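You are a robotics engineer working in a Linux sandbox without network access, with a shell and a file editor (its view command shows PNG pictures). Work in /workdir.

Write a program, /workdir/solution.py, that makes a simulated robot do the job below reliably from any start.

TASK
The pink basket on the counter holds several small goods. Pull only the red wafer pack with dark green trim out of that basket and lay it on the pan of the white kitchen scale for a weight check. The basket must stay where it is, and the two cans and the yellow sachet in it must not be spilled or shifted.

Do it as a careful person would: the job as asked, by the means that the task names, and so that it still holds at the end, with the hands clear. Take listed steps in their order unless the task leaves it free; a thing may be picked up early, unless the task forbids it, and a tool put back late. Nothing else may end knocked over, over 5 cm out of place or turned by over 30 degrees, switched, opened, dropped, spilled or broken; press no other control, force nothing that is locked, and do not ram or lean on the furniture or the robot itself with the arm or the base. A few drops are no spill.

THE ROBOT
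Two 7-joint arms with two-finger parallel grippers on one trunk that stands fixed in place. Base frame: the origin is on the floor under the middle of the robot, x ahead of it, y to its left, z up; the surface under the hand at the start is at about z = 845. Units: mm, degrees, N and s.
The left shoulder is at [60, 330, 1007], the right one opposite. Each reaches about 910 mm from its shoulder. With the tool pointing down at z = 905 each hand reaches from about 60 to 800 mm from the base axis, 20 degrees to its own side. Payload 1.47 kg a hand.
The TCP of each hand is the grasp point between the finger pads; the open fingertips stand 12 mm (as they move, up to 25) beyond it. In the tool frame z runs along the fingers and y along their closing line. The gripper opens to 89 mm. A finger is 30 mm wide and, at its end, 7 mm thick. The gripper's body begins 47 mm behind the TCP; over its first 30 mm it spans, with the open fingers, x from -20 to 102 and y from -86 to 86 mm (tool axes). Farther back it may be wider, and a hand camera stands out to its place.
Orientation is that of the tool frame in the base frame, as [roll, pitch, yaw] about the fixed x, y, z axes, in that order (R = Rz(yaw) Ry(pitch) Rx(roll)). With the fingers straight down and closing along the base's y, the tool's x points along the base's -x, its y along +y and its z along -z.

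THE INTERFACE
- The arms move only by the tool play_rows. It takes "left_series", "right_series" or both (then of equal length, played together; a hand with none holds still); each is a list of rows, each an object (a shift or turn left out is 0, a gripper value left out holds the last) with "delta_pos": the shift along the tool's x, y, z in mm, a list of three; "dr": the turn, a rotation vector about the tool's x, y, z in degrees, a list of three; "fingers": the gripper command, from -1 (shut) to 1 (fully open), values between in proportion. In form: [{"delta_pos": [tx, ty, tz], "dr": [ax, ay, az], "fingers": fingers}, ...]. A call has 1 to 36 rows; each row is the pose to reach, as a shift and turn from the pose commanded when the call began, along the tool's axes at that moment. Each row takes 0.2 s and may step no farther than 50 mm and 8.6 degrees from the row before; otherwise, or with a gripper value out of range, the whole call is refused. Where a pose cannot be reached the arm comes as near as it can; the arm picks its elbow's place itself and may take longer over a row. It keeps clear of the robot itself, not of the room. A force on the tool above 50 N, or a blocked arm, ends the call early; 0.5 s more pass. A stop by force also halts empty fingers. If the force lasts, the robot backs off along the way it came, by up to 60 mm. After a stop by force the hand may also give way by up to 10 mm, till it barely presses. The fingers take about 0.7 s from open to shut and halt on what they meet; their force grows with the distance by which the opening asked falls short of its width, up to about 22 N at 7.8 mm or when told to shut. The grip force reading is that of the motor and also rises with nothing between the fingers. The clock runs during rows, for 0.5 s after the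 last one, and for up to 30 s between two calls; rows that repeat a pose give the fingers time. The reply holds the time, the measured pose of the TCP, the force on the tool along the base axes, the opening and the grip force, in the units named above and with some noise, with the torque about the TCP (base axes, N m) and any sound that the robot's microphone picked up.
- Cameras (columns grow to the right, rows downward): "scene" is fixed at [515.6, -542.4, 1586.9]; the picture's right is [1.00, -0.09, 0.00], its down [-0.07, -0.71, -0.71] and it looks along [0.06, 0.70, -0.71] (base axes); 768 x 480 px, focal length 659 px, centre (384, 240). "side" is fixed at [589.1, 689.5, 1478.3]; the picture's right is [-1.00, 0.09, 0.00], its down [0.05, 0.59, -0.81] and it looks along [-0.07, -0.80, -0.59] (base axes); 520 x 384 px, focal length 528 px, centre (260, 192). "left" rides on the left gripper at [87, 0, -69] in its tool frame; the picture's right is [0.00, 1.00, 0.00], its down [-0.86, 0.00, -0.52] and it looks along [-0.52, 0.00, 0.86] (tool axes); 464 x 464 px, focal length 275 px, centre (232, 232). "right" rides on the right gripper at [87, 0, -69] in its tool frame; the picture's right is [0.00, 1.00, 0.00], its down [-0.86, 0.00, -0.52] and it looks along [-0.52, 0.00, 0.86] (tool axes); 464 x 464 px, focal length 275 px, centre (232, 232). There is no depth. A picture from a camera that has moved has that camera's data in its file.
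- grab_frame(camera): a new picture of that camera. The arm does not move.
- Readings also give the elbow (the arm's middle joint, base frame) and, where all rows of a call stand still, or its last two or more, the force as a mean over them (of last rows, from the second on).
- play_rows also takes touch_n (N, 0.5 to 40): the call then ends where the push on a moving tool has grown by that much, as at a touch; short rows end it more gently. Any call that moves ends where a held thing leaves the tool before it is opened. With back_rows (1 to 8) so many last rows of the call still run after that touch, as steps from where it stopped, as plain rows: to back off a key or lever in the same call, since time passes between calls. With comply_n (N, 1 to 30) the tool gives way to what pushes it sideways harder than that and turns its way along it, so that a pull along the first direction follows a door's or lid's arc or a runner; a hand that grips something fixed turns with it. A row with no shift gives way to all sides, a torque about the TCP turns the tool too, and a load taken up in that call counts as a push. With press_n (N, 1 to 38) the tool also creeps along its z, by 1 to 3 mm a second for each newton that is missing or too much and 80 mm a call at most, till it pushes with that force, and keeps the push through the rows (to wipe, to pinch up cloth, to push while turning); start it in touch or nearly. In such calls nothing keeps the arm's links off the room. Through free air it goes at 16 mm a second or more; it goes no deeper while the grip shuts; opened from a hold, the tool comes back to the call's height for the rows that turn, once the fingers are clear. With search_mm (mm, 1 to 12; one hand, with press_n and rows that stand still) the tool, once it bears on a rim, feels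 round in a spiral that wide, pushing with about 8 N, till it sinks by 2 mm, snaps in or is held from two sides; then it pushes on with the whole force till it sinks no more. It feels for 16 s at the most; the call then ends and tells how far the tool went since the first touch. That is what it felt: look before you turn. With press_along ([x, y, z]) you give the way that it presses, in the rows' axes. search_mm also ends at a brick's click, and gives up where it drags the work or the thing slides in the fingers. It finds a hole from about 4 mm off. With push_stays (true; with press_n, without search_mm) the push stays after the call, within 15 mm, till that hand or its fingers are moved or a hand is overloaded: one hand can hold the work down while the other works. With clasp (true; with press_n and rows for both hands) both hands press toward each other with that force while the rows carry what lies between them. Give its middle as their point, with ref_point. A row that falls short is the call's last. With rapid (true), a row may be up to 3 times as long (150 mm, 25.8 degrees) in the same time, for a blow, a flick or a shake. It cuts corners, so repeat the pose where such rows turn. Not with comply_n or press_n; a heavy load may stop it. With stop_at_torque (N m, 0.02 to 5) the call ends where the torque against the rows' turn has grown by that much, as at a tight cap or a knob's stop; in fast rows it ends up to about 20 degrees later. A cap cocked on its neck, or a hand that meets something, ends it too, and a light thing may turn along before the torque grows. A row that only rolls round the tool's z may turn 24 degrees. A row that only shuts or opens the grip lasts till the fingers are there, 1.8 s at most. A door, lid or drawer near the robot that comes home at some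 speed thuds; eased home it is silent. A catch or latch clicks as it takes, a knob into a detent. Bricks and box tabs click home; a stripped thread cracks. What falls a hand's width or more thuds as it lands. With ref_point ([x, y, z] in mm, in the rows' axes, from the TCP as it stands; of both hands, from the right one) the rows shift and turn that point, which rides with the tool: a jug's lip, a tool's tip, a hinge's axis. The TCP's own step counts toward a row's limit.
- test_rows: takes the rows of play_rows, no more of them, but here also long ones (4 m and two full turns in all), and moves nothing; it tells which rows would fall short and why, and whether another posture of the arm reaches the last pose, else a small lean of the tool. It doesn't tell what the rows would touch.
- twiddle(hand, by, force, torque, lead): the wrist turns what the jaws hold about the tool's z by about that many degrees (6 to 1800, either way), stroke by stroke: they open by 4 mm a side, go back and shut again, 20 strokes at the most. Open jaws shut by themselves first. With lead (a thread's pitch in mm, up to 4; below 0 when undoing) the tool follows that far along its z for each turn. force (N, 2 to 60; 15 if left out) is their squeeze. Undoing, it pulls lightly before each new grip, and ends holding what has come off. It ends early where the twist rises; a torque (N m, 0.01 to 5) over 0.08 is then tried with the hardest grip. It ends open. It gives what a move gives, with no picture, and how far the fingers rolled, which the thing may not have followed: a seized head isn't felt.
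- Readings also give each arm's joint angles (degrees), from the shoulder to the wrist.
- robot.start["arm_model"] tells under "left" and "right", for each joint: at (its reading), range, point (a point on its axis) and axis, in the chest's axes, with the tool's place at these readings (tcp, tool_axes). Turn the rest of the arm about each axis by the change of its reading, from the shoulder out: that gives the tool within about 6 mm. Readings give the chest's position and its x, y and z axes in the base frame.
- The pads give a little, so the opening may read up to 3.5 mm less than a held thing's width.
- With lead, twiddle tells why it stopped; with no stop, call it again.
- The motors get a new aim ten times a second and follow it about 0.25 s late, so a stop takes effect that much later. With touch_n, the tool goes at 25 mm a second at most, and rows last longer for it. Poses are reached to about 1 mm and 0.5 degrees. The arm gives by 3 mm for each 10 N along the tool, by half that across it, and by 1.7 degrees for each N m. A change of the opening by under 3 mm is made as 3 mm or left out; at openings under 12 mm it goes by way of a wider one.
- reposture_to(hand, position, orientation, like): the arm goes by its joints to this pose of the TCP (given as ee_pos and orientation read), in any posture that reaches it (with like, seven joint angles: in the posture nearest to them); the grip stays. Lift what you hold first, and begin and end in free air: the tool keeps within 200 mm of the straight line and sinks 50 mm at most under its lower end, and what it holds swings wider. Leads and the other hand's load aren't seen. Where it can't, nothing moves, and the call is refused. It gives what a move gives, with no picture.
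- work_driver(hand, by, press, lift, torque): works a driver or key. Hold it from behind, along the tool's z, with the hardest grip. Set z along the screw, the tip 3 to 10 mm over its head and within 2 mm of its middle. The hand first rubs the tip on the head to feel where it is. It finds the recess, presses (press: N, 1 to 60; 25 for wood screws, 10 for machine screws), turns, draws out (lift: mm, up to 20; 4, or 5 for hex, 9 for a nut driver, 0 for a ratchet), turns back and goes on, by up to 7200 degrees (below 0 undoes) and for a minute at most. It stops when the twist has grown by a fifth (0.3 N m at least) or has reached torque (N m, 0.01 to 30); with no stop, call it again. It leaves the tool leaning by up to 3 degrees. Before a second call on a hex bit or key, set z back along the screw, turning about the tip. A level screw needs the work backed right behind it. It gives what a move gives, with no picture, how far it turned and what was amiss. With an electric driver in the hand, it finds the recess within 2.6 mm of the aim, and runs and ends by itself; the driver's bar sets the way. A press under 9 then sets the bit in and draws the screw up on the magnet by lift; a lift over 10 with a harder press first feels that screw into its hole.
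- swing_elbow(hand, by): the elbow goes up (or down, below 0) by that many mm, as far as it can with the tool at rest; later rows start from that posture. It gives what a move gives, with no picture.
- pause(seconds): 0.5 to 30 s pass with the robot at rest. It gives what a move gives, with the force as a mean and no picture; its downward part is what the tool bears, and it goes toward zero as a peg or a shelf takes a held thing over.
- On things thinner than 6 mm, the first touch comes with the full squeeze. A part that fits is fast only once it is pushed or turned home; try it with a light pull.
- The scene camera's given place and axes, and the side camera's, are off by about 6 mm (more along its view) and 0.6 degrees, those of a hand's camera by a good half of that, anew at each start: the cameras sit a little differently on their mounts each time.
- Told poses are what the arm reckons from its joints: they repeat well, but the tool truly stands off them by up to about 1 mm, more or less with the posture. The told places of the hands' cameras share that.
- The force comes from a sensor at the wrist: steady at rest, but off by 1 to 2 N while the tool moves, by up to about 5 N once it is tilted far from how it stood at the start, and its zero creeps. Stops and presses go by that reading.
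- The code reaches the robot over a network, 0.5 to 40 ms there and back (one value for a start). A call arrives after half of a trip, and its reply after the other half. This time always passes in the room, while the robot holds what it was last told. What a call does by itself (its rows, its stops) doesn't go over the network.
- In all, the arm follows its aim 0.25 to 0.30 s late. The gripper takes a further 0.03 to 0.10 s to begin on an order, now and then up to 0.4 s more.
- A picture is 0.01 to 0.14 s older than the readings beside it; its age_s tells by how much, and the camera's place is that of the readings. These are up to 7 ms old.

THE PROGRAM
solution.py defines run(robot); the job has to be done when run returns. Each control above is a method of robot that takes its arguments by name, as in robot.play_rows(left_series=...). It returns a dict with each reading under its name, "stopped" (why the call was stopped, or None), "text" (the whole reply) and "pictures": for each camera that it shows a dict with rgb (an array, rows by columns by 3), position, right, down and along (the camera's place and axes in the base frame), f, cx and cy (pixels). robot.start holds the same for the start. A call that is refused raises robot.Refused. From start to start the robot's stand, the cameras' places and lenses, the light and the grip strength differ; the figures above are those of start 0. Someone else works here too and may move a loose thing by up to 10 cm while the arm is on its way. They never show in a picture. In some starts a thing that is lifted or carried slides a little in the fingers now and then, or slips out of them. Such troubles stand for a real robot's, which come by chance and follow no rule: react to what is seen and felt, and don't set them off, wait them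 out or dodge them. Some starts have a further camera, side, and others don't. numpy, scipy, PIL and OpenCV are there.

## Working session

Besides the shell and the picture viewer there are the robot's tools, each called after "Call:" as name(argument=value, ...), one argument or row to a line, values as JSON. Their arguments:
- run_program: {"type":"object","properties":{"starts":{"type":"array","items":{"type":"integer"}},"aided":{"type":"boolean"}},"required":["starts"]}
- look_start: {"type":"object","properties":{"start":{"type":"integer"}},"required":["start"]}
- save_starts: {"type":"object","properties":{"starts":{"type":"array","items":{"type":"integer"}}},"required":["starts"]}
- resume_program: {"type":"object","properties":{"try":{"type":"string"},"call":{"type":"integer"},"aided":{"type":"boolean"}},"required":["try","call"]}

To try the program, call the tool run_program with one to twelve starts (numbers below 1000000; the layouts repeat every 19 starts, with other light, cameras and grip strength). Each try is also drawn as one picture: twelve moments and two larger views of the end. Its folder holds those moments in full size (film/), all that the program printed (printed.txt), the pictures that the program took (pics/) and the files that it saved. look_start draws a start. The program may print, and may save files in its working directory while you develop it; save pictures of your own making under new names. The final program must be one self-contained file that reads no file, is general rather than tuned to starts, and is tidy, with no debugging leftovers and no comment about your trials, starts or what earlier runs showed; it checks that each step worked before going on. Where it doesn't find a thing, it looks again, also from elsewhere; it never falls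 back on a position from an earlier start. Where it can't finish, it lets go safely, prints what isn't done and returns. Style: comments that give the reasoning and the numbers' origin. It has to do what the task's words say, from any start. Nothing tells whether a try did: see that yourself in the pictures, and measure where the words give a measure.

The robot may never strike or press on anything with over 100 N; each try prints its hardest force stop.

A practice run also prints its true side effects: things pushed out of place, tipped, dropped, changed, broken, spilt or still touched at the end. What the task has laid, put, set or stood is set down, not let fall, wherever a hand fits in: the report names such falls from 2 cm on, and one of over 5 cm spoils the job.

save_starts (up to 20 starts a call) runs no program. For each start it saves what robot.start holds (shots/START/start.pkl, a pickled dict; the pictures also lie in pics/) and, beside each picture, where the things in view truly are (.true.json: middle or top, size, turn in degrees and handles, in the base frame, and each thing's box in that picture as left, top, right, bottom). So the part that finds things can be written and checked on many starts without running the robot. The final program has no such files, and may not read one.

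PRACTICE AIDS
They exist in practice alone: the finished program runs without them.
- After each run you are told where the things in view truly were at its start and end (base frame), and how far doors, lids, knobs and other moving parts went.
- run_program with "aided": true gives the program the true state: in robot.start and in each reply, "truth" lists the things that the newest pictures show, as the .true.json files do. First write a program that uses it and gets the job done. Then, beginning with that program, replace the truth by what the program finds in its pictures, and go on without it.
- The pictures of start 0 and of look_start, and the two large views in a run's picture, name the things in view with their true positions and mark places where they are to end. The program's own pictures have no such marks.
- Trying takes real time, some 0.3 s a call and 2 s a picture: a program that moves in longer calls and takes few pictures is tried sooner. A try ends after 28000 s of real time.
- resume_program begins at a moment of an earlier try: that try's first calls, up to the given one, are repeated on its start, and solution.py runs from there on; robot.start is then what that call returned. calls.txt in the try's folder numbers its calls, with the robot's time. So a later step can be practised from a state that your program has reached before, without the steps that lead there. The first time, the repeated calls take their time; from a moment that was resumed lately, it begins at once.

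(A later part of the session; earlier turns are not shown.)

Call:
run_program(
  starts=[1061,2162,3263,4364,5465,6566,7667,8768,9869,10970,12071,13172],
)

```text
start 1061: the program ran to its end; ended at 75 s after 71 calls; force stops 0; side effects: none; picture: runs/029_start1061/film.png
truly, at the start (base frame, mm): wafer pack middle [505.0, 18.0, 859.0], turned -90.0 degrees; kitchen scale pan top [773.0, -50.0, 863.0], turned -90.0 degrees; liver spread can middle [455.0, 110.0, 867.0], turned -90.0 degrees; mango drink sachet middle [505.0, -88.0, 853.0], turned -90.0 degrees; meat loaf can middle [560.0, 113.0, 891.0], turned -90.0 degrees; pink basket middle [505.0, 0.0, 879.0], turned -90.0 degrees; soy sauce cap middle [680.0, -315.0, 1033.0], turned -160.0 degrees; fish sauce cap middle [690.0, -230.0, 1011.0], turned -50.0 degrees; soy sauce bottle middle [680.0, -315.0, 942.0], turned -160.0 degrees; fish sauce bottle middle [690.0, -230.0, 930.0], turned -50.0 degrees; soy sauce cap middle [695.0, -400.0, 1033.0], turned 70.0 degrees; refill bottle cap middle [700.0, 225.0, 1033.0], turned -90.0 degrees; kitchen scale tare button middle [669.0, -105.0, 864.0], slid to -0.0 (shut 0.0, open 2.0); soy sauce bottle middle [695.0, -400.0, 942.0], turned 70.0 degrees; soy sauce cap middle [685.0, -480.0, 1033.0], turned 25.0 degrees; soy sauce bottle middle [685.0, -480.0, 942.0], turned 25.0 degrees
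truly, at the end (base frame, mm): wafer pack middle [772.0, -49.0, 872.0]; kitchen scale pan top [773.0, -50.0, 863.0], turned -90.0 degrees; liver spread can middle [455.0, 110.0, 867.0], turned -90.0 degrees; mango drink sachet middle [505.0, -88.0, 853.0], turned -90.0 degrees; meat loaf can middle [560.0, 113.0, 891.0], turned -90.0 degrees; pink basket middle [505.0, 0.0, 879.0], turned -90.0 degrees; fish sauce cap middle [690.0, -230.0, 1011.0], turned -50.0 degrees; kitchen scale tare button middle [669.0, -105.0, 864.0], slid to -0.0 (shut 0.0, open 2.0); kitchen scale middle [755.0, -50.0, 854.0], turned -90.0 degrees; fish sauce bottle middle [690.0, -230.0, 930.0], turned -50.0 degrees; refill bottle cap middle [700.0, 225.0, 1033.0], turned -90.0 degrees; rice scoop middle [770.0, 110.0, 866.0], turned 2.0 degrees; soy sauce cap middle [680.0, -315.0, 1033.0], turned -160.0 degrees; empty refill bottle middle [700.0, 225.0, 942.0], turned -90.0 degrees; sponge middle [860.0, -185.0, 861.0], turned 0.0 degrees; soy sauce bottle middle [680.0, -315.0, 942.0], turned -160.0 degrees
truly, parts that move: kitchen scale tare button slides from 0 (shut) to 2 (open) mm: -0 at the start, -0 to -0 on the way, -0 at the end; left counter cupboard door turns from 0 (shut) to 108 (open) degrees: 0 at the start, 0 to 0 on the way, 0 at the end
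Basket at [503.0, 2.0, 915.0], turned 90 degrees; scale at [754.0, -48.0, 865.0], turned 0 degrees.
Wafer pack at [504.0, 19.0, 858.0], turned 90 degrees.
Wafer pack at [771.0, -48.0, 875.0], turned 2 degrees.
Done: the wafer pack lies on the pan of the scale.

start 2162: the program ran to its end; ended at 72 s after 68 calls; force stops 0; side effects: none; picture: runs/029_start2162/film.png
truly, at the start (base frame, mm): wafer pack middle [505.0, 18.0, 859.0], turned -90.0 degrees; kitchen scale pan top [773.0, -50.0, 863.0], turned -90.0 degrees; liver spread can middle [455.0, 110.0, 867.0], turned -90.0 degrees; mango drink sachet middle [505.0, -88.0, 853.0], turned -90.0 degrees; meat loaf can middle [560.0, 113.0, 891.0], turned -90.0 degrees; pink basket middle [505.0, 0.0, 879.0], turned -90.0 degrees; refill bottle cap middle [700.0, 225.0, 1033.0], turned -90.0 degrees; fish sauce cap middle [690.0, -230.0, 1011.0], turned -50.0 degrees; soy sauce cap middle [680.0, -315.0, 1033.0], turned -160.0 degrees; soy sauce cap middle [695.0, -400.0, 1033.0], turned 70.0 degrees; empty refill bottle middle [700.0, 225.0, 942.0], turned -90.0 degrees; fish sauce bottle middle [690.0, -230.0, 930.0], turned -50.0 degrees; soy sauce bottle middle [680.0, -315.0, 942.0], turned -160.0 degrees
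truly, at the end (base frame, mm): wafer pack middle [770.0, -55.0, 872.0]; kitchen scale pan top [773.0, -50.0, 863.0], turned -90.0 degrees; liver spread can middle [455.0, 110.0, 867.0], turned -90.0 degrees; mango drink sachet middle [505.0, -88.0, 853.0], turned -90.0 degrees; meat loaf can middle [560.0, 113.0, 891.0], turned -90.0 degrees; pink basket middle [505.0, 0.0, 879.0], turned -90.0 degrees; fish sauce cap middle [690.0, -230.0, 1011.0], turned -50.0 degrees; kitchen scale tare button middle [669.0, -105.0, 864.0], slid to -0.0 (shut 0.0, open 2.0); kitchen scale middle [755.0, -50.0, 854.0], turned -90.0 degrees; fish sauce bottle middle [690.0, -230.0, 930.0], turned -50.0 degrees; refill bottle cap middle [700.0, 225.0, 1033.0], turned -90.0 degrees; rice scoop middle [770.0, 110.0, 866.0], turned 2.0 degrees; soy sauce cap middle [680.0, -315.0, 1033.0], turned -160.0 degrees; empty refill bottle middle [700.0, 225.0, 942.0], turned -90.0 degrees; sponge middle [860.0, -185.0, 861.0], turned 0.0 degrees; soy sauce bottle middle [680.0, -315.0, 942.0], turned -160.0 degrees
truly, parts that move: kitchen scale tare button slides from 0 (shut) to 2 (open) mm: -0 at the start, -0 to -0 on the way, -0 at the end; left counter cupboard door turns from 0 (shut) to 108 (open) degrees: 0 at the start, 0 to 0 on the way, 0 at the end
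Basket at [505.0, -4.0, 914.0], turned 90 degrees; scale at [755.0, -55.0, 864.0], turned -0 degrees.
Wafer pack at [506.0, 13.0, 860.0], turned -90 degrees.
Wafer pack at [771.0, -60.0, 876.0], turned 2 degrees.
Done: the wafer pack lies on the pan of the scale.

start 3263: the program ran to its end; ended at 72 s after 68 calls; force stops 0; side effects: none; picture: runs/029_start3263/film.png
truly, at the start (base frame, mm): wafer pack middle [505.0, 18.0, 859.0], turned -90.0 degrees; kitchen scale pan top [773.0, -50.0, 863.0], turned -90.0 degrees; liver spread can middle [455.0, 110.0, 867.0], turned -90.0 degrees; mango drink sachet middle [505.0, -88.0, 853.0], turned -90.0 degrees; meat loaf can middle [560.0, 113.0, 891.0], turned -90.0 degrees; pink basket middle [505.0, 0.0, 879.0], turned -90.0 degrees; refill bottle cap middle [700.0, 225.0, 1033.0], turned -90.0 degrees; fish sauce cap middle [690.0, -230.0, 1011.0], turned -50.0 degrees; soy sauce cap middle [680.0, -315.0, 1033.0], turned -160.0 degrees; empty refill bottle middle [700.0, 225.0, 942.0], turned -90.0 degrees; fish sauce bottle middle [690.0, -230.0, 930.0], turned -50.0 degrees; soy sauce cap middle [695.0, -400.0, 1033.0], turned 70.0 degrees; soy sauce bottle middle [680.0, -315.0, 942.0], turned -160.0 degrees
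truly, at the end (base frame, mm): wafer pack middle [768.0, -51.0, 872.0]; kitchen scale pan top [773.0, -50.0, 863.0], turned -90.0 degrees; liver spread can middle [455.0, 110.0, 867.0], turned -90.0 degrees; mango drink sachet middle [505.0, -88.0, 853.0], turned -90.0 degrees; meat loaf can middle [560.0, 113.0, 891.0], turned -90.0 degrees; pink basket middle [505.0, 0.0, 879.0], turned -90.0 degrees; fish sauce cap middle [690.0, -230.0, 1011.0], turned -50.0 degrees; kitchen scale tare button middle [669.0, -105.0, 864.0], slid to -0.0 (shut 0.0, open 2.0); kitchen scale middle [755.0, -50.0, 854.0], turned -90.0 degrees; fish sauce bottle middle [690.0, -230.0, 930.0], turned -50.0 degrees; refill bottle cap middle [700.0, 225.0, 1033.0], turned -90.0 degrees; rice scoop middle [770.0, 110.0, 866.0], turned 2.0 degrees; soy sauce cap middle [680.0, -315.0, 1033.0], turned -160.0 degrees; empty refill bottle middle [700.0, 225.0, 942.0], turned -90.0 degrees; sponge middle [860.0, -185.0, 861.0], turned 0.0 degrees; soy sauce bottle middle [680.0, -315.0, 942.0], turned -160.0 degrees
truly, parts that move: kitchen scale tare button slides from 0 (shut) to 2 (open) mm: -0 at the start, -0 to -0 on the way, -0 at the end; left counter cupboard door turns from 0 (shut) to 108 (open) degrees: 0 at the start, 0 to 0 on the way, 0 at the end
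Basket at [501.0, -1.0, 914.0], turned 90 degrees; scale at [750.0, -50.0, 864.0], turned -0 degrees.
Wafer pack at [502.0, 15.0, 861.0], turned -90 degrees.
Wafer pack at [764.0, -52.0, 876.0], turned 2 degrees.
Done: the wafer pack lies on the pan of the scale.

start 4364: the program ran to its end; ended at 68 s after 66 calls; force stops 0; side effects: none; picture: runs/029_start4364/film.png
truly, at the start (base frame, mm): wafer pack middle [505.0, 18.0, 859.0], turned -90.0 degrees; kitchen scale pan top [773.0, -50.0, 863.0], turned -90.0 degrees; liver spread can middle [455.0, 110.0, 867.0], turned -90.0 degrees; mango drink sachet middle [505.0, -88.0, 853.0], turned -90.0 degrees; meat loaf can middle [560.0, 113.0, 891.0], turned -90.0 degrees; pink basket middle [505.0, 0.0, 879.0], turned -90.0 degrees; fish sauce cap middle [690.0, -230.0, 1011.0], turned -50.0 degrees; soy sauce cap middle [680.0, -315.0, 1033.0], turned -160.0 degrees; fish sauce bottle middle [690.0, -230.0, 930.0], turned -50.0 degrees; soy sauce bottle middle [680.0, -315.0, 942.0], turned -160.0 degrees; soy sauce cap middle [695.0, -400.0, 1033.0], turned 70.0 degrees; refill bottle cap middle [700.0, 225.0, 1033.0], turned -90.0 degrees; kitchen scale tare button middle [669.0, -105.0, 864.0], slid to -0.0 (shut 0.0, open 2.0); soy sauce bottle middle [695.0, -400.0, 942.0], turned 70.0 degrees; soy sauce cap middle [685.0, -480.0, 1033.0], turned 25.0 degrees; empty refill bottle middle [700.0, 225.0, 942.0], turned -90.0 degrees
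truly, at the end (base frame, mm): wafer pack middle [772.0, -51.0, 872.0]; kitchen scale pan top [773.0, -50.0, 863.0], turned -90.0 degrees; liver spread can middle [455.0, 110.0, 867.0], turned -90.0 degrees; mango drink sachet middle [505.0, -88.0, 853.0], turned -90.0 degrees; meat loaf can middle [560.0, 113.0, 891.0], turned -90.0 degrees; pink basket middle [505.0, 0.0, 879.0], turned -90.0 degrees; fish sauce cap middle [690.0, -230.0, 1011.0], turned -50.0 degrees; kitchen scale tare button middle [669.0, -105.0, 864.0], slid to -0.0 (shut 0.0, open 2.0); kitchen scale middle [755.0, -50.0, 854.0], turned -90.0 degrees; fish sauce bottle middle [690.0, -230.0, 930.0], turned -50.0 degrees; refill bottle cap middle [700.0, 225.0, 1033.0], turned -90.0 degrees; rice scoop middle [770.0, 110.0, 866.0], turned 2.0 degrees; soy sauce cap middle [680.0, -315.0, 1033.0], turned -160.0 degrees; empty refill bottle middle [700.0, 225.0, 942.0], turned -90.0 degrees; sponge middle [860.0, -185.0, 861.0], turned 0.0 degrees; soy sauce bottle middle [680.0, -315.0, 942.0], turned -160.0 degrees
truly, parts that move: kitchen scale tare button slides from 0 (shut) to 2 (open) mm: -0 at the start, -0 to -0 on the way, -0 at the end; left counter cupboard door turns from 0 (shut) to 108 (open) degrees: 0 at the start, 0 to 0 on the way, 0 at the end
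Basket at [503.0, -0.0, 913.0], turned 90 degrees; scale at [752.0, -49.0, 863.0], turned 0 degrees.
Wafer pack at [503.0, 17.0, 860.0], turned -89 degrees.
Wafer pack at [771.0, -50.0, 876.0], turned 4 degrees.
Done: the wafer pack lies on the pan of the scale.

start 5465: the program ran to its end; ended at 68 s after 66 calls; force stops 0; side effects: none; picture: runs/029_start5465/film.png
truly, at the start (base frame, mm): wafer pack middle [505.0, 18.0, 859.0], turned -90.0 degrees; kitchen scale pan top [773.0, -50.0, 863.0], turned -90.0 degrees; liver spread can middle [455.0, 110.0, 867.0], turned -90.0 degrees; mango drink sachet middle [505.0, -88.0, 853.0], turned -90.0 degrees; meat loaf can middle [560.0, 113.0, 891.0], turned -90.0 degrees; pink basket middle [505.0, 0.0, 879.0], turned -90.0 degrees; refill bottle cap middle [700.0, 225.0, 1033.0], turned -90.0 degrees; fish sauce cap middle [690.0, -230.0, 1011.0], turned -50.0 degrees; soy sauce cap middle [680.0, -315.0, 1033.0], turned -160.0 degrees; empty refill bottle middle [700.0, 225.0, 942.0], turned -90.0 degrees; soy sauce cap middle [695.0, -400.0, 1033.0], turned 70.0 degrees; fish sauce bottle middle [690.0, -230.0, 930.0], turned -50.0 degrees; soy sauce bottle middle [680.0, -315.0, 942.0], turned -160.0 degrees
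truly, at the end (base frame, mm): wafer pack middle [768.0, -53.0, 872.0]; kitchen scale pan top [773.0, -50.0, 863.0], turned -90.0 degrees; liver spread can middle [455.0, 110.0, 867.0], turned -90.0 degrees; mango drink sachet middle [505.0, -88.0, 853.0], turned -90.0 degrees; meat loaf can middle [560.0, 113.0, 891.0], turned -90.0 degrees; pink basket middle [505.0, 0.0, 879.0], turned -90.0 degrees; fish sauce cap middle [690.0, -230.0, 1011.0], turned -50.0 degrees; kitchen scale tare button middle [669.0, -105.0, 864.0], slid to -0.0 (shut 0.0, open 2.0); kitchen scale middle [755.0, -50.0, 854.0], turned -90.0 degrees; fish sauce bottle middle [690.0, -230.0, 930.0], turned -50.0 degrees; refill bottle cap middle [700.0, 225.0, 1033.0], turned -90.0 degrees; rice scoop middle [770.0, 110.0, 866.0], turned 2.0 degrees; soy sauce cap middle [680.0, -315.0, 1033.0], turned -160.0 degrees; empty refill bottle middle [700.0, 225.0, 942.0], turned -90.0 degrees; sponge middle [860.0, -185.0, 861.0], turned 0.0 degrees; soy sauce bottle middle [680.0, -315.0, 942.0], turned -160.0 degrees
truly, parts that move: kitchen scale tare button slides from 0 (shut) to 2 (open) mm: -0 at the start, -0 to -0 on the way, -0 at the end; left counter cupboard door turns from 0 (shut) to 108 (open) degrees: 0 at the start, 0 to 0 on the way, 0 at the end
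Basket at [502.0, -2.0, 913.0], turned 90 degrees; scale at [751.0, -51.0, 863.0], turned 0 degrees.
Wafer pack at [502.0, 15.0, 861.0], turned 90 degrees.
Wafer pack at [765.0, -55.0, 875.0], turned 3 degrees.
Done: the wafer pack lies on the pan of the scale.

start 6566: the program ran to its end; ended at 72 s after 68 calls; force stops 0; side effects: none; picture: runs/029_start6566/film.png
truly, at the start (base frame, mm): wafer pack middle [505.0, 18.0, 859.0], turned -90.0 degrees; kitchen scale pan top [773.0, -50.0, 863.0], turned -90.0 degrees; liver spread can middle [455.0, 110.0, 867.0], turned -90.0 degrees; mango drink sachet middle [505.0, -88.0, 853.0], turned -90.0 degrees; meat loaf can middle [560.0, 113.0, 891.0], turned -90.0 degrees; pink basket middle [505.0, 0.0, 879.0], turned -90.0 degrees; refill bottle cap middle [700.0, 225.0, 1033.0], turned -90.0 degrees; fish sauce cap middle [690.0, -230.0, 1011.0], turned -50.0 degrees; soy sauce cap middle [680.0, -315.0, 1033.0], turned -160.0 degrees; empty refill bottle middle [700.0, 225.0, 942.0], turned -90.0 degrees; fish sauce bottle middle [690.0, -230.0, 930.0], turned -50.0 degrees; kitchen scale tare button middle [669.0, -105.0, 864.0], slid to -0.0 (shut 0.0, open 2.0); soy sauce bottle middle [680.0, -315.0, 942.0], turned -160.0 degrees; soy sauce cap middle [695.0, -400.0, 1033.0], turned 70.0 degrees
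truly, at the end (base frame, mm): wafer pack middle [770.0, -53.0, 872.0]; kitchen scale pan top [773.0, -50.0, 863.0], turned -90.0 degrees; liver spread can middle [455.0, 110.0, 867.0], turned -90.0 degrees; mango drink sachet middle [505.0, -88.0, 853.0], turned -90.0 degrees; meat loaf can middle [560.0, 113.0, 891.0], turned -90.0 degrees; pink basket middle [505.0, 0.0, 879.0], turned -90.0 degrees; fish sauce cap middle [690.0, -230.0, 1011.0], turned -50.0 degrees; kitchen scale tare button middle [669.0, -105.0, 864.0], slid to -0.0 (shut 0.0, open 2.0); kitchen scale middle [755.0, -50.0, 854.0], turned -90.0 degrees; fish sauce bottle middle [690.0, -230.0, 930.0], turned -50.0 degrees; refill bottle cap middle [700.0, 225.0, 1033.0], turned -90.0 degrees; rice scoop middle [770.0, 110.0, 866.0], turned 2.0 degrees; soy sauce cap middle [680.0, -315.0, 1033.0], turned -160.0 degrees; empty refill bottle middle [700.0, 225.0, 942.0], turned -90.0 degrees; sponge middle [860.0, -185.0, 861.0], turned 0.0 degrees; soy sauce bottle middle [680.0, -315.0, 942.0], turned -160.0 degrees
truly, parts that move: kitchen scale tare button slides from 0 (shut) to 2 (open) mm: -0 at the start, -0 to -0 on the way, -0 at the end; left counter cupboard door turns from 0 (shut) to 108 (open) degrees: 0 at the start, 0 to 0 on the way, 0 at the end
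Basket at [501.0, -1.0, 913.0], turned 90 degrees; scale at [749.0, -51.0, 863.0], turned 0 degrees.
Wafer pack at [502.0, 16.0, 859.0], turned 91 degrees.
Wafer pack at [767.0, -53.0, 875.0], turned 5 degrees.
Done: the wafer pack lies on the pan of the scale.

start 7667: the program ran to its end; ended at 71 s after 66 calls; force stops 0; side effects: none; picture: runs/029_start7667/film.png
truly, at the start (base frame, mm): wafer pack middle [455.0, 18.0, 859.0], turned -90.0 degrees; kitchen scale pan top [723.0, -50.0, 863.0], turned -90.0 degrees; liver spread can middle [405.0, 110.0, 867.0], turned -90.0 degrees; mango drink sachet middle [455.0, -88.0, 853.0], turned -90.0 degrees; meat loaf can middle [510.0, 113.0, 891.0], turned -90.0 degrees; pink basket middle [455.0, 0.0, 879.0], turned -90.0 degrees; refill bottle cap middle [650.0, 225.0, 1033.0], turned -90.0 degrees; fish sauce cap middle [640.0, -230.0, 1011.0], turned -50.0 degrees; soy sauce cap middle [630.0, -315.0, 1033.0], turned -160.0 degrees; empty refill bottle middle [650.0, 225.0, 942.0], turned -90.0 degrees; fish sauce bottle middle [640.0, -230.0, 930.0], turned -50.0 degrees; kitchen scale tare button middle [619.0, -105.0, 864.0], slid to -0.0 (shut 0.0, open 2.0); soy sauce bottle middle [630.0, -315.0, 942.0], turned -160.0 degrees; soy sauce cap middle [645.0, -400.0, 1033.0], turned 70.0 degrees; soy sauce bottle middle [645.0, -400.0, 942.0], turned 70.0 degrees; soy sauce cap middle [635.0, -480.0, 1033.0], turned 25.0 degrees
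truly, at the end (base frame, mm): wafer pack middle [722.0, -55.0, 872.0]; kitchen scale pan top [723.0, -50.0, 863.0], turned -90.0 degrees; liver spread can middle [405.0, 110.0, 867.0], turned -90.0 degrees; mango drink sachet middle [455.0, -88.0, 853.0], turned -90.0 degrees; meat loaf can middle [510.0, 113.0, 891.0], turned -90.0 degrees; pink basket middle [455.0, 0.0, 879.0], turned -90.0 degrees; fish sauce cap middle [640.0, -230.0, 1011.0], turned -50.0 degrees; kitchen scale tare button middle [619.0, -105.0, 864.0], slid to -0.0 (shut 0.0, open 2.0); kitchen scale middle [705.0, -50.0, 854.0], turned -90.0 degrees; fish sauce bottle middle [640.0, -230.0, 930.0], turned -50.0 degrees; refill bottle cap middle [650.0, 225.0, 1033.0], turned -90.0 degrees; rice scoop middle [720.0, 110.0, 866.0], turned 2.0 degrees; soy sauce cap middle [630.0, -315.0, 1033.0], turned -160.0 degrees; sponge middle [810.0, -185.0, 861.0], turned 0.0 degrees; empty refill bottle middle [650.0, 225.0, 942.0], turned -90.0 degrees; soy sauce bottle middle [630.0, -315.0, 942.0], turned -160.0 degrees
truly, parts that move: kitchen scale tare button slides from 0 (shut) to 2 (open) mm: -0 at the start, -0 to -0 on the way, -0 at the end; left counter cupboard door turns from 0 (shut) to 108 (open) degrees: 0 at the start, 0 to 0 on the way, 0 at the end
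Basket at [453.0, -3.0, 912.0], turned 90 degrees; scale at [702.0, -54.0, 862.0], turned -0 degrees.
Wafer pack at [454.0, 14.0, 858.0], turned 90 degrees.
Wafer pack at [720.0, -58.0, 874.0], turned -2 degrees.
Done: the wafer pack lies on the pan of the scale.

start 8768: the program ran to its end; ended at 68 s after 70 calls; force stops 0; side effects: none; picture: runs/029_start8768/film.png
truly, at the start (base frame, mm): wafer pack middle [505.0, 68.0, 859.0], turned -90.0 degrees; kitchen scale pan top [773.0, 0.0, 863.0], turned -90.0 degrees; liver spread can middle [455.0, 160.0, 867.0], turned -90.0 degrees; mango drink sachet middle [505.0, -38.0, 853.0], turned -90.0 degrees; meat loaf can middle [560.0, 163.0, 891.0], turned -90.0 degrees; pink basket middle [505.0, 50.0, 879.0], turned -90.0 degrees; fish sauce cap middle [690.0, -180.0, 1011.0], turned -50.0 degrees; soy sauce cap middle [680.0, -265.0, 1033.0], turned -160.0 degrees; fish sauce bottle middle [690.0, -180.0, 930.0], turned -50.0 degrees; kitchen scale tare button middle [669.0, -55.0, 864.0], slid to -0.0 (shut 0.0, open 2.0); refill bottle cap middle [700.0, 275.0, 1033.0], turned -90.0 degrees; soy sauce bottle middle [680.0, -265.0, 942.0], turned -160.0 degrees; soy sauce cap middle [695.0, -350.0, 1033.0], turned 70.0 degrees; empty refill bottle middle [700.0, 275.0, 942.0], turned -90.0 degrees; soy sauce bottle middle [695.0, -350.0, 942.0], turned 70.0 degrees
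truly, at the end (base frame, mm): wafer pack middle [769.0, 1.0, 872.0]; kitchen scale pan top [773.0, 0.0, 863.0], turned -90.0 degrees; liver spread can middle [455.0, 160.0, 867.0], turned -90.0 degrees; mango drink sachet middle [505.0, -38.0, 853.0], turned -90.0 degrees; meat loaf can middle [560.0, 163.0, 891.0], turned -90.0 degrees; pink basket middle [505.0, 50.0, 879.0], turned -90.0 degrees; fish sauce cap middle [690.0, -180.0, 1011.0], turned -50.0 degrees; kitchen scale tare button middle [669.0, -55.0, 864.0], slid to -0.0 (shut 0.0, open 2.0); kitchen scale middle [755.0, 0.0, 854.0], turned -90.0 degrees; fish sauce bottle middle [690.0, -180.0, 930.0], turned -50.0 degrees; refill bottle cap middle [700.0, 275.0, 1033.0], turned -90.0 degrees; rice scoop middle [770.0, 160.0, 866.0], turned 2.0 degrees; soy sauce cap middle [680.0, -265.0, 1033.0], turned -160.0 degrees; empty refill bottle middle [700.0, 275.0, 942.0], turned -90.0 degrees; soy sauce bottle middle [680.0, -265.0, 942.0], turned -160.0 degrees; sponge middle [860.0, -135.0, 861.0], turned 0.0 degrees
truly, parts that move: kitchen scale tare button slides from 0 (shut) to 2 (open) mm: -0 at the start, -0 to -0 on the way, -0 at the end; left counter cupboard door turns from 0 (shut) to 108 (open) degrees: 0 at the start, 0 to 0 on the way, 0 at the end
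Basket at [503.0, 50.0, 914.0], turned 90 degrees; scale at [752.0, -0.0, 864.0], turned -0 degrees.
Wafer pack at [503.0, 67.0, 860.0], turned 90 degrees.
Wafer pack at [767.0, 1.0, 876.0], turned 2 degrees.
Done: the wafer pack lies on the pan of the scale.

start 9869: the program ran to its end; ended at 107 s after 98 calls; force stops 0; side effects: none; picture: runs/029_start9869/film.png
truly, at the start (base frame, mm): wafer pack middle [505.0, 18.0, 859.0], turned -90.0 degrees; kitchen scale pan top [773.0, -50.0, 863.0], turned -90.0 degrees; liver spread can middle [455.0, 110.0, 867.0], turned -90.0 degrees; mango drink sachet middle [505.0, -88.0, 853.0], turned -90.0 degrees; meat loaf can middle [560.0, 113.0, 891.0], turned -90.0 degrees; pink basket middle [505.0, 0.0, 879.0], turned -90.0 degrees; refill bottle cap middle [700.0, 225.0, 1033.0], turned -90.0 degrees; fish sauce cap middle [690.0, -230.0, 1011.0], turned -50.0 degrees; soy sauce cap middle [680.0, -315.0, 1033.0], turned -160.0 degrees; empty refill bottle middle [700.0, 225.0, 942.0], turned -90.0 degrees; fish sauce bottle middle [690.0, -230.0, 930.0], turned -50.0 degrees; soy sauce bottle middle [680.0, -315.0, 942.0], turned -160.0 degrees; soy sauce cap middle [695.0, -400.0, 1033.0], turned 70.0 degrees; kitchen scale tare button middle [669.0, -105.0, 864.0], slid to -0.0 (shut 0.0, open 2.0)
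truly, at the end (base frame, mm): wafer pack middle [772.0, -55.0, 871.0]; kitchen scale pan top [773.0, -50.0, 863.0], turned -90.0 degrees; liver spread can middle [455.0, 110.0, 867.0], turned -90.0 degrees; mango drink sachet middle [505.0, -88.0, 853.0], turned -90.0 degrees; meat loaf can middle [560.0, 113.0, 891.0], turned -90.0 degrees; pink basket middle [505.0, 0.0, 879.0], turned -90.0 degrees; fish sauce cap middle [690.0, -230.0, 1011.0], turned -50.0 degrees; kitchen scale tare button middle [669.0, -105.0, 864.0], slid to -0.0 (shut 0.0, open 2.0); kitchen scale middle [755.0, -50.0, 854.0], turned -90.0 degrees; fish sauce bottle middle [690.0, -230.0, 930.0], turned -50.0 degrees; refill bottle cap middle [700.0, 225.0, 1033.0], turned -90.0 degrees; rice scoop middle [770.0, 110.0, 866.0], turned 2.0 degrees; soy sauce cap middle [680.0, -315.0, 1033.0], turned -160.0 degrees; empty refill bottle middle [700.0, 225.0, 942.0], turned -90.0 degrees; sponge middle [860.0, -185.0, 861.0], turned 0.0 degrees; soy sauce bottle middle [680.0, -315.0, 942.0], turned -160.0 degrees
truly, parts that move: kitchen scale tare button slides from 0 (shut) to 2 (open) mm: -0 at the start, -0 to -0 on the way, -0 at the end
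Basket at [505.0, -3.0, 914.0], turned 90 degrees; scale at [754.0, -54.0, 864.0], turned 0 degrees.
Wafer pack at [505.0, 14.0, 860.0], turned -89 degrees.
The pack is not where it was.
Wafer pack at [569.0, 22.0, 863.0], turned 90 degrees.
Sliding the pack to where the fingers fit round it.
Wafer pack at [528.0, 23.0, 858.0], turned 99 degrees.
Wafer pack at [772.0, -58.0, 876.0], turned 6 degrees.
Done: the wafer pack lies on the pan of the scale.

start 10970: the program ran to its end; ended at 72 s after 65 calls; force stops 0; side effects: none; picture: runs/029_start10970/film.png
truly, at the start (base frame, mm): wafer pack middle [455.0, 18.0, 859.0], turned -90.0 degrees; kitchen scale pan top [723.0, -50.0, 863.0], turned -90.0 degrees; liver spread can middle [405.0, 110.0, 867.0], turned -90.0 degrees; mango drink sachet middle [455.0, -88.0, 853.0], turned -90.0 degrees; meat loaf can middle [510.0, 113.0, 891.0], turned -90.0 degrees; pink basket middle [455.0, 0.0, 879.0], turned -90.0 degrees; fish sauce cap middle [640.0, -230.0, 1011.0], turned -50.0 degrees; soy sauce cap middle [630.0, -315.0, 1033.0], turned -160.0 degrees; refill bottle cap middle [650.0, 225.0, 1033.0], turned -90.0 degrees; fish sauce bottle middle [640.0, -230.0, 930.0], turned -50.0 degrees; kitchen scale tare button middle [619.0, -105.0, 864.0], slid to -0.0 (shut 0.0, open 2.0); soy sauce bottle middle [630.0, -315.0, 942.0], turned -160.0 degrees; soy sauce cap middle [645.0, -400.0, 1033.0], turned 70.0 degrees; empty refill bottle middle [650.0, 225.0, 942.0], turned -90.0 degrees; soy sauce bottle middle [645.0, -400.0, 942.0], turned 70.0 degrees; kitchen scale middle [705.0, -50.0, 854.0], turned -90.0 degrees
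truly, at the end (base frame, mm): wafer pack middle [724.0, -46.0, 872.0]; kitchen scale pan top [723.0, -50.0, 863.0], turned -90.0 degrees; liver spread can middle [405.0, 110.0, 867.0], turned -90.0 degrees; mango drink sachet middle [455.0, -88.0, 853.0], turned -90.0 degrees; meat loaf can middle [510.0, 113.0, 891.0], turned -90.0 degrees; pink basket middle [455.0, 0.0, 879.0], turned -90.0 degrees; fish sauce cap middle [640.0, -230.0, 1011.0], turned -50.0 degrees; kitchen scale tare button middle [619.0, -105.0, 864.0], slid to -0.0 (shut 0.0, open 2.0); kitchen scale middle [705.0, -50.0, 854.0], turned -90.0 degrees; fish sauce bottle middle [640.0, -230.0, 930.0], turned -50.0 degrees; refill bottle cap middle [650.0, 225.0, 1033.0], turned -90.0 degrees; rice scoop middle [720.0, 110.0, 866.0], turned 2.0 degrees; soy sauce cap middle [630.0, -315.0, 1033.0], turned -160.0 degrees; empty refill bottle middle [650.0, 225.0, 942.0], turned -90.0 degrees; sponge middle [810.0, -185.0, 861.0], turned 0.0 degrees; soy sauce bottle middle [630.0, -315.0, 942.0], turned -160.0 degrees
truly, parts that move: kitchen scale tare button slides from 0 (shut) to 2 (open) mm: -0 at the start, -0 to -0 on the way, -0 at the end; left counter cupboard door turns from 0 (shut) to 108 (open) degrees: 0 at the start, 0 to 0 on the way, 0 at the end
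Basket at [454.0, 3.0, 914.0], turned 90 degrees; scale at [704.0, -46.0, 864.0], turned -0 degrees.
Wafer pack at [455.0, 20.0, 858.0], turned 90 degrees.
Wafer pack at [724.0, -44.0, 874.0], turned 2 degrees.
Done: the wafer pack lies on the pan of the scale.

start 12071: the program ran to its end; ended at 71 s after 71 calls; force stops 0; side effects: none; picture: runs/029_start12071/film.png
truly, at the start (base frame, mm): wafer pack middle [505.0, 68.0, 859.0], turned -90.0 degrees; kitchen scale pan top [773.0, 0.0, 863.0], turned -90.0 degrees; liver spread can middle [455.0, 160.0, 867.0], turned -90.0 degrees; mango drink sachet middle [505.0, -38.0, 853.0], turned -90.0 degrees; meat loaf can middle [560.0, 163.0, 891.0], turned -90.0 degrees; pink basket middle [505.0, 50.0, 879.0], turned -90.0 degrees; fish sauce cap middle [690.0, -180.0, 1011.0], turned -50.0 degrees; soy sauce cap middle [680.0, -265.0, 1033.0], turned -160.0 degrees; refill bottle cap middle [700.0, 275.0, 1033.0], turned -90.0 degrees; fish sauce bottle middle [690.0, -180.0, 930.0], turned -50.0 degrees; soy sauce bottle middle [680.0, -265.0, 942.0], turned -160.0 degrees; kitchen scale tare button middle [669.0, -55.0, 864.0], slid to -0.0 (shut 0.0, open 2.0); soy sauce cap middle [695.0, -350.0, 1033.0], turned 70.0 degrees; empty refill bottle middle [700.0, 275.0, 942.0], turned -90.0 degrees; soy sauce bottle middle [695.0, -350.0, 942.0], turned 70.0 degrees; soy sauce cap middle [685.0, -430.0, 1033.0], turned 25.0 degrees
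truly, at the end (base frame, mm): wafer pack middle [772.0, 4.0, 872.0]; kitchen scale pan top [773.0, 0.0, 863.0], turned -90.0 degrees; liver spread can middle [455.0, 160.0, 867.0], turned -90.0 degrees; mango drink sachet middle [505.0, -38.0, 853.0], turned -90.0 degrees; meat loaf can middle [560.0, 163.0, 891.0], turned -90.0 degrees; pink basket middle [505.0, 50.0, 879.0], turned -90.0 degrees; fish sauce cap middle [690.0, -180.0, 1011.0], turned -50.0 degrees; kitchen scale tare button middle [669.0, -55.0, 864.0], slid to -0.0 (shut 0.0, open 2.0); kitchen scale middle [755.0, 0.0, 854.0], turned -90.0 degrees; fish sauce bottle middle [690.0, -180.0, 930.0], turned -50.0 degrees; refill bottle cap middle [700.0, 275.0, 1033.0], turned -90.0 degrees; rice scoop middle [770.0, 160.0, 866.0], turned 2.0 degrees; soy sauce cap middle [680.0, -265.0, 1033.0], turned -160.0 degrees; empty refill bottle middle [700.0, 275.0, 942.0], turned -90.0 degrees; sponge middle [860.0, -135.0, 861.0], turned 0.0 degrees; soy sauce bottle middle [680.0, -265.0, 942.0], turned -160.0 degrees
truly, parts that move: kitchen scale tare button slides from 0 (shut) to 2 (open) mm: -0 at the start, -0 to -0 on the way, -0 at the end; left counter cupboard door turns from 0 (shut) to 108 (open) degrees: 0 at the start, 0 to 0 on the way, 0 at the end
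Basket at [505.0, 53.0, 914.0], turned 90 degrees; scale at [757.0, 3.0, 864.0], turned 0 degrees.
Wafer pack at [506.0, 69.0, 861.0], turned -89 degrees.
Wafer pack at [773.0, 6.0, 876.0], turned 0 degrees.
Done: the wafer pack lies on the pan of the scale.

start 13172: the program ran to its end; ended at 84 s after 86 calls; force stops 0; side effects: none; picture: runs/029_start13172/film.png
truly, at the start (base frame, mm): wafer pack middle [505.0, 18.0, 859.0], turned -90.0 degrees; kitchen scale pan top [773.0, -50.0, 863.0], turned -90.0 degrees; liver spread can middle [455.0, 110.0, 867.0], turned -90.0 degrees; mango drink sachet middle [505.0, -88.0, 853.0], turned -90.0 degrees; meat loaf can middle [560.0, 113.0, 891.0], turned -90.0 degrees; pink basket middle [505.0, 0.0, 879.0], turned -90.0 degrees; refill bottle cap middle [700.0, 225.0, 1033.0], turned -90.0 degrees; fish sauce cap middle [690.0, -230.0, 1011.0], turned -50.0 degrees; empty refill bottle middle [700.0, 225.0, 942.0], turned -90.0 degrees; soy sauce cap middle [680.0, -315.0, 1033.0], turned -160.0 degrees; fish sauce bottle middle [690.0, -230.0, 930.0], turned -50.0 degrees; kitchen scale tare button middle [669.0, -105.0, 864.0], slid to -0.0 (shut 0.0, open 2.0); soy sauce bottle middle [680.0, -315.0, 942.0], turned -160.0 degrees; soy sauce cap middle [695.0, -400.0, 1033.0], turned 70.0 degrees; credit slip middle [700.0, 322.0, 846.0], its own corners [[635.0, 286.0, 845.0], [762.0, 282.0, 845.0], [765.0, 358.0, 845.0], [638.0, 362.0, 845.0]], 100% lying open; soy sauce bottle middle [695.0, -400.0, 942.0], turned 70.0 degrees
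truly, at the end (base frame, mm): wafer pack middle [767.0, -50.0, 872.0]; kitchen scale pan top [773.0, -50.0, 863.0], turned -90.0 degrees; liver spread can middle [455.0, 110.0, 867.0], turned -90.0 degrees; mango drink sachet middle [505.0, -88.0, 853.0], turned -90.0 degrees; meat loaf can middle [560.0, 113.0, 891.0], turned -90.0 degrees; pink basket middle [505.0, 0.0, 879.0], turned -90.0 degrees; fish sauce cap middle [690.0, -230.0, 1011.0], turned -50.0 degrees; kitchen scale tare button middle [669.0, -105.0, 864.0], slid to -0.0 (shut 0.0, open 2.0); kitchen scale middle [755.0, -50.0, 854.0], turned -90.0 degrees; fish sauce bottle middle [690.0, -230.0, 930.0], turned -50.0 degrees; refill bottle cap middle [700.0, 225.0, 1033.0], turned -90.0 degrees; rice scoop middle [770.0, 110.0, 866.0], turned 2.0 degrees; soy sauce cap middle [680.0, -315.0, 1033.0], turned -160.0 degrees; empty refill bottle middle [700.0, 225.0, 942.0], turned -90.0 degrees; sponge middle [860.0, -185.0, 861.0], turned 0.0 degrees; soy sauce bottle middle [680.0, -315.0, 942.0], turned -160.0 degrees
truly, parts that move: kitchen scale tare button slides from 0 (shut) to 2 (open) mm: -0 at the start, -0 to -0 on the way, -0 at the end
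Basket at [504.0, -1.0, 913.0], turned 90 degrees; scale at [753.0, -49.0, 863.0], turned 0 degrees.
Wafer pack at [504.0, 16.0, 860.0], turned 90 degrees.
The pack is not where it was.
Wafer pack at [534.0, 21.0, 861.0], turned 90 degrees.
Wafer pack at [767.0, -51.0, 876.0], turned 2 degrees.
Done: the wafer pack lies on the pan of the scale.
```

```bash
cd /workdir && for d in runs/029_start*/; do f=$d/calls.txt; echo "$(basename $d) frames $(grep -c grab_frame $f) plays $(grep -c play_rows $f)  $(awk '$4!="test_rows"{printf "%s", substr($4,1,1)}' $f)"; done; python3 - <<'E'
import glob,os
from PIL import Image, ImageDraw
ds=sorted(glob.glob('runs/028_start*/'))+sorted(glob.glob('runs/029_start*/'))
W=215
m=Image.new('RGB',(6*W,4*W))
for i,d in enumerate(ds):
    p=sorted(f for f in glob.glob(d+'pics/*right*') if not f.endswith('.json'))[-1]
    im=Image.open(p).convert('RGB').crop((90,50,400,360)).resize((W,W),Image.LANCZOS)
    ImageDraw.Draw(im).text((3,3),os.path.basename(d[:-1])[4:],fill=(0,0,255))
    m.paste(im,(i%6*W,i//6*W))
m.save('/tmp/ends24.png'); print(len(ds))
E
cmp solution.py runs/029_start13172/solution.py && echo same; grep -n -E "DEV|open\(|truth|import " solution.py
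```

```text
029_start1061 frames 17 plays 30  pgppgpgpgppgpgpgpgppgppppppgpggpppgpggpppppgpgp
029_start10970 frames 17 plays 29  pgpgpgpgppgpgpgpgppgppppppgpggpppgpggpppppgpgp
029_start12071 frames 17 plays 29  pgpgpgpgppgpgpgpgppgppppppgpggpppgpggpppppgpgp
029_start13172 frames 20 plays 34  pgppgpgpgppgpgpgpgppgpgpgppgppppppgpggpppgpggpppppgpgp
029_start2162 frames 17 plays 29  pgpgpgpgppgpgpgpgppgppppppgpggpppgpggpppppgpgp
029_start3263 frames 17 plays 29  pgpgpgpgppgpgpgpgppgppppppgpggpppgpggpppppgpgp
029_start4364 frames 17 plays 28  pgpgpgpgppgpgpgpgppgppppppgpggppgpggpppppgpgp
029_start5465 frames 17 plays 28  pgpgpgpgppgpgpgpgppgppppppgpggppgpggpppppgpgp
029_start6566 frames 17 plays 29  pgpgpgpgppgpgpgpgppgppppppgpggpppgpggpppppgpgp
029_start7667 frames 17 plays 29  pgpgpgpgppgpgpgpgppgppppppgpggpppgpggpppppgpgp
029_start8768 frames 17 plays 29  pgpgpgpgppgpgpgpgppgppppppgpggpppgpggpppppgpgp
029_start9869 frames 22 plays 38  pgpgpgpgppgpgpgpgppgpgpppppgpgpgppgppppppgpggppgpggpppppgpgp
24
same
9:from dataclasses import dataclass, replace
10:from itertools import product
12:import cv2
13:import numpy as np
14:from scipy import ndimage, optimize
15:from scipy.spatial.transform import Rotation
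```

View /tmp/ends24.png

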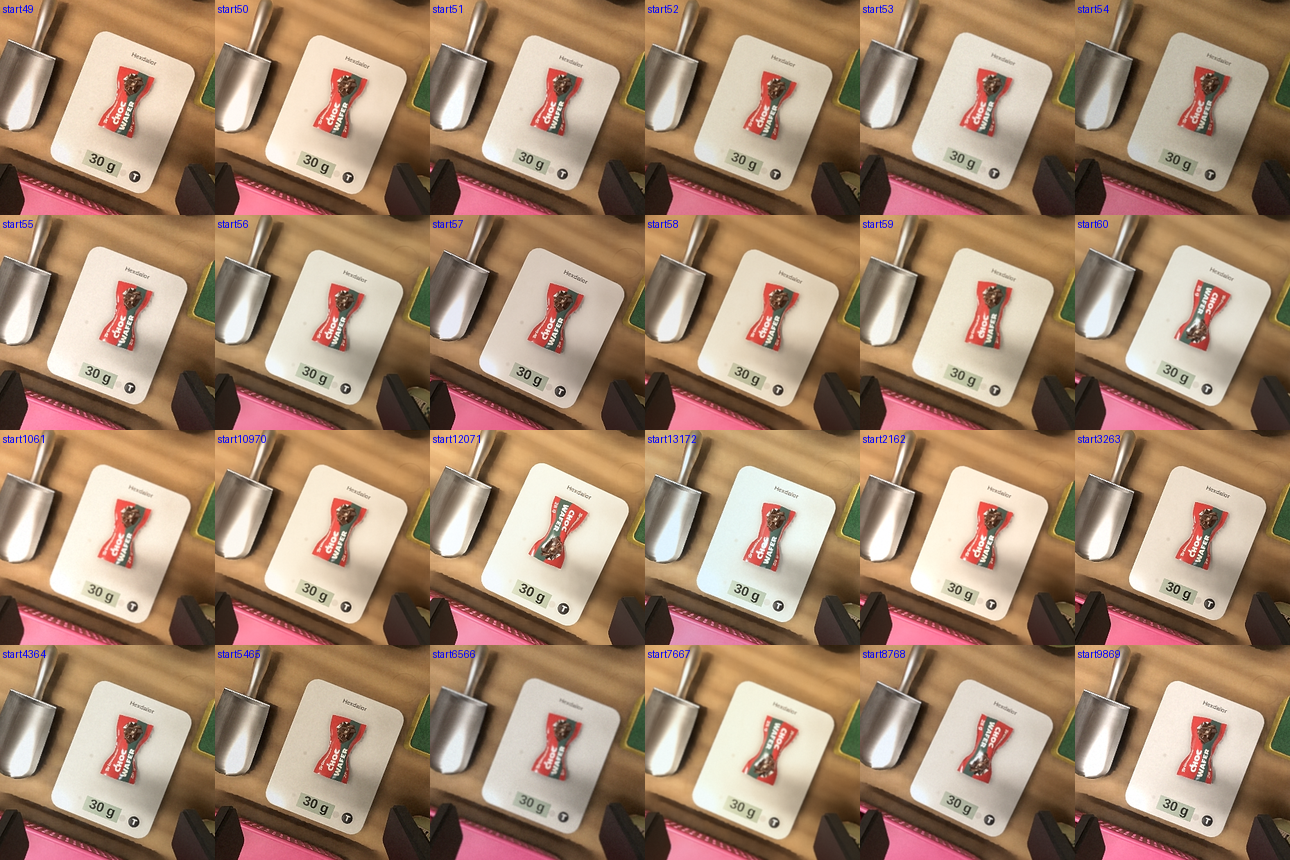

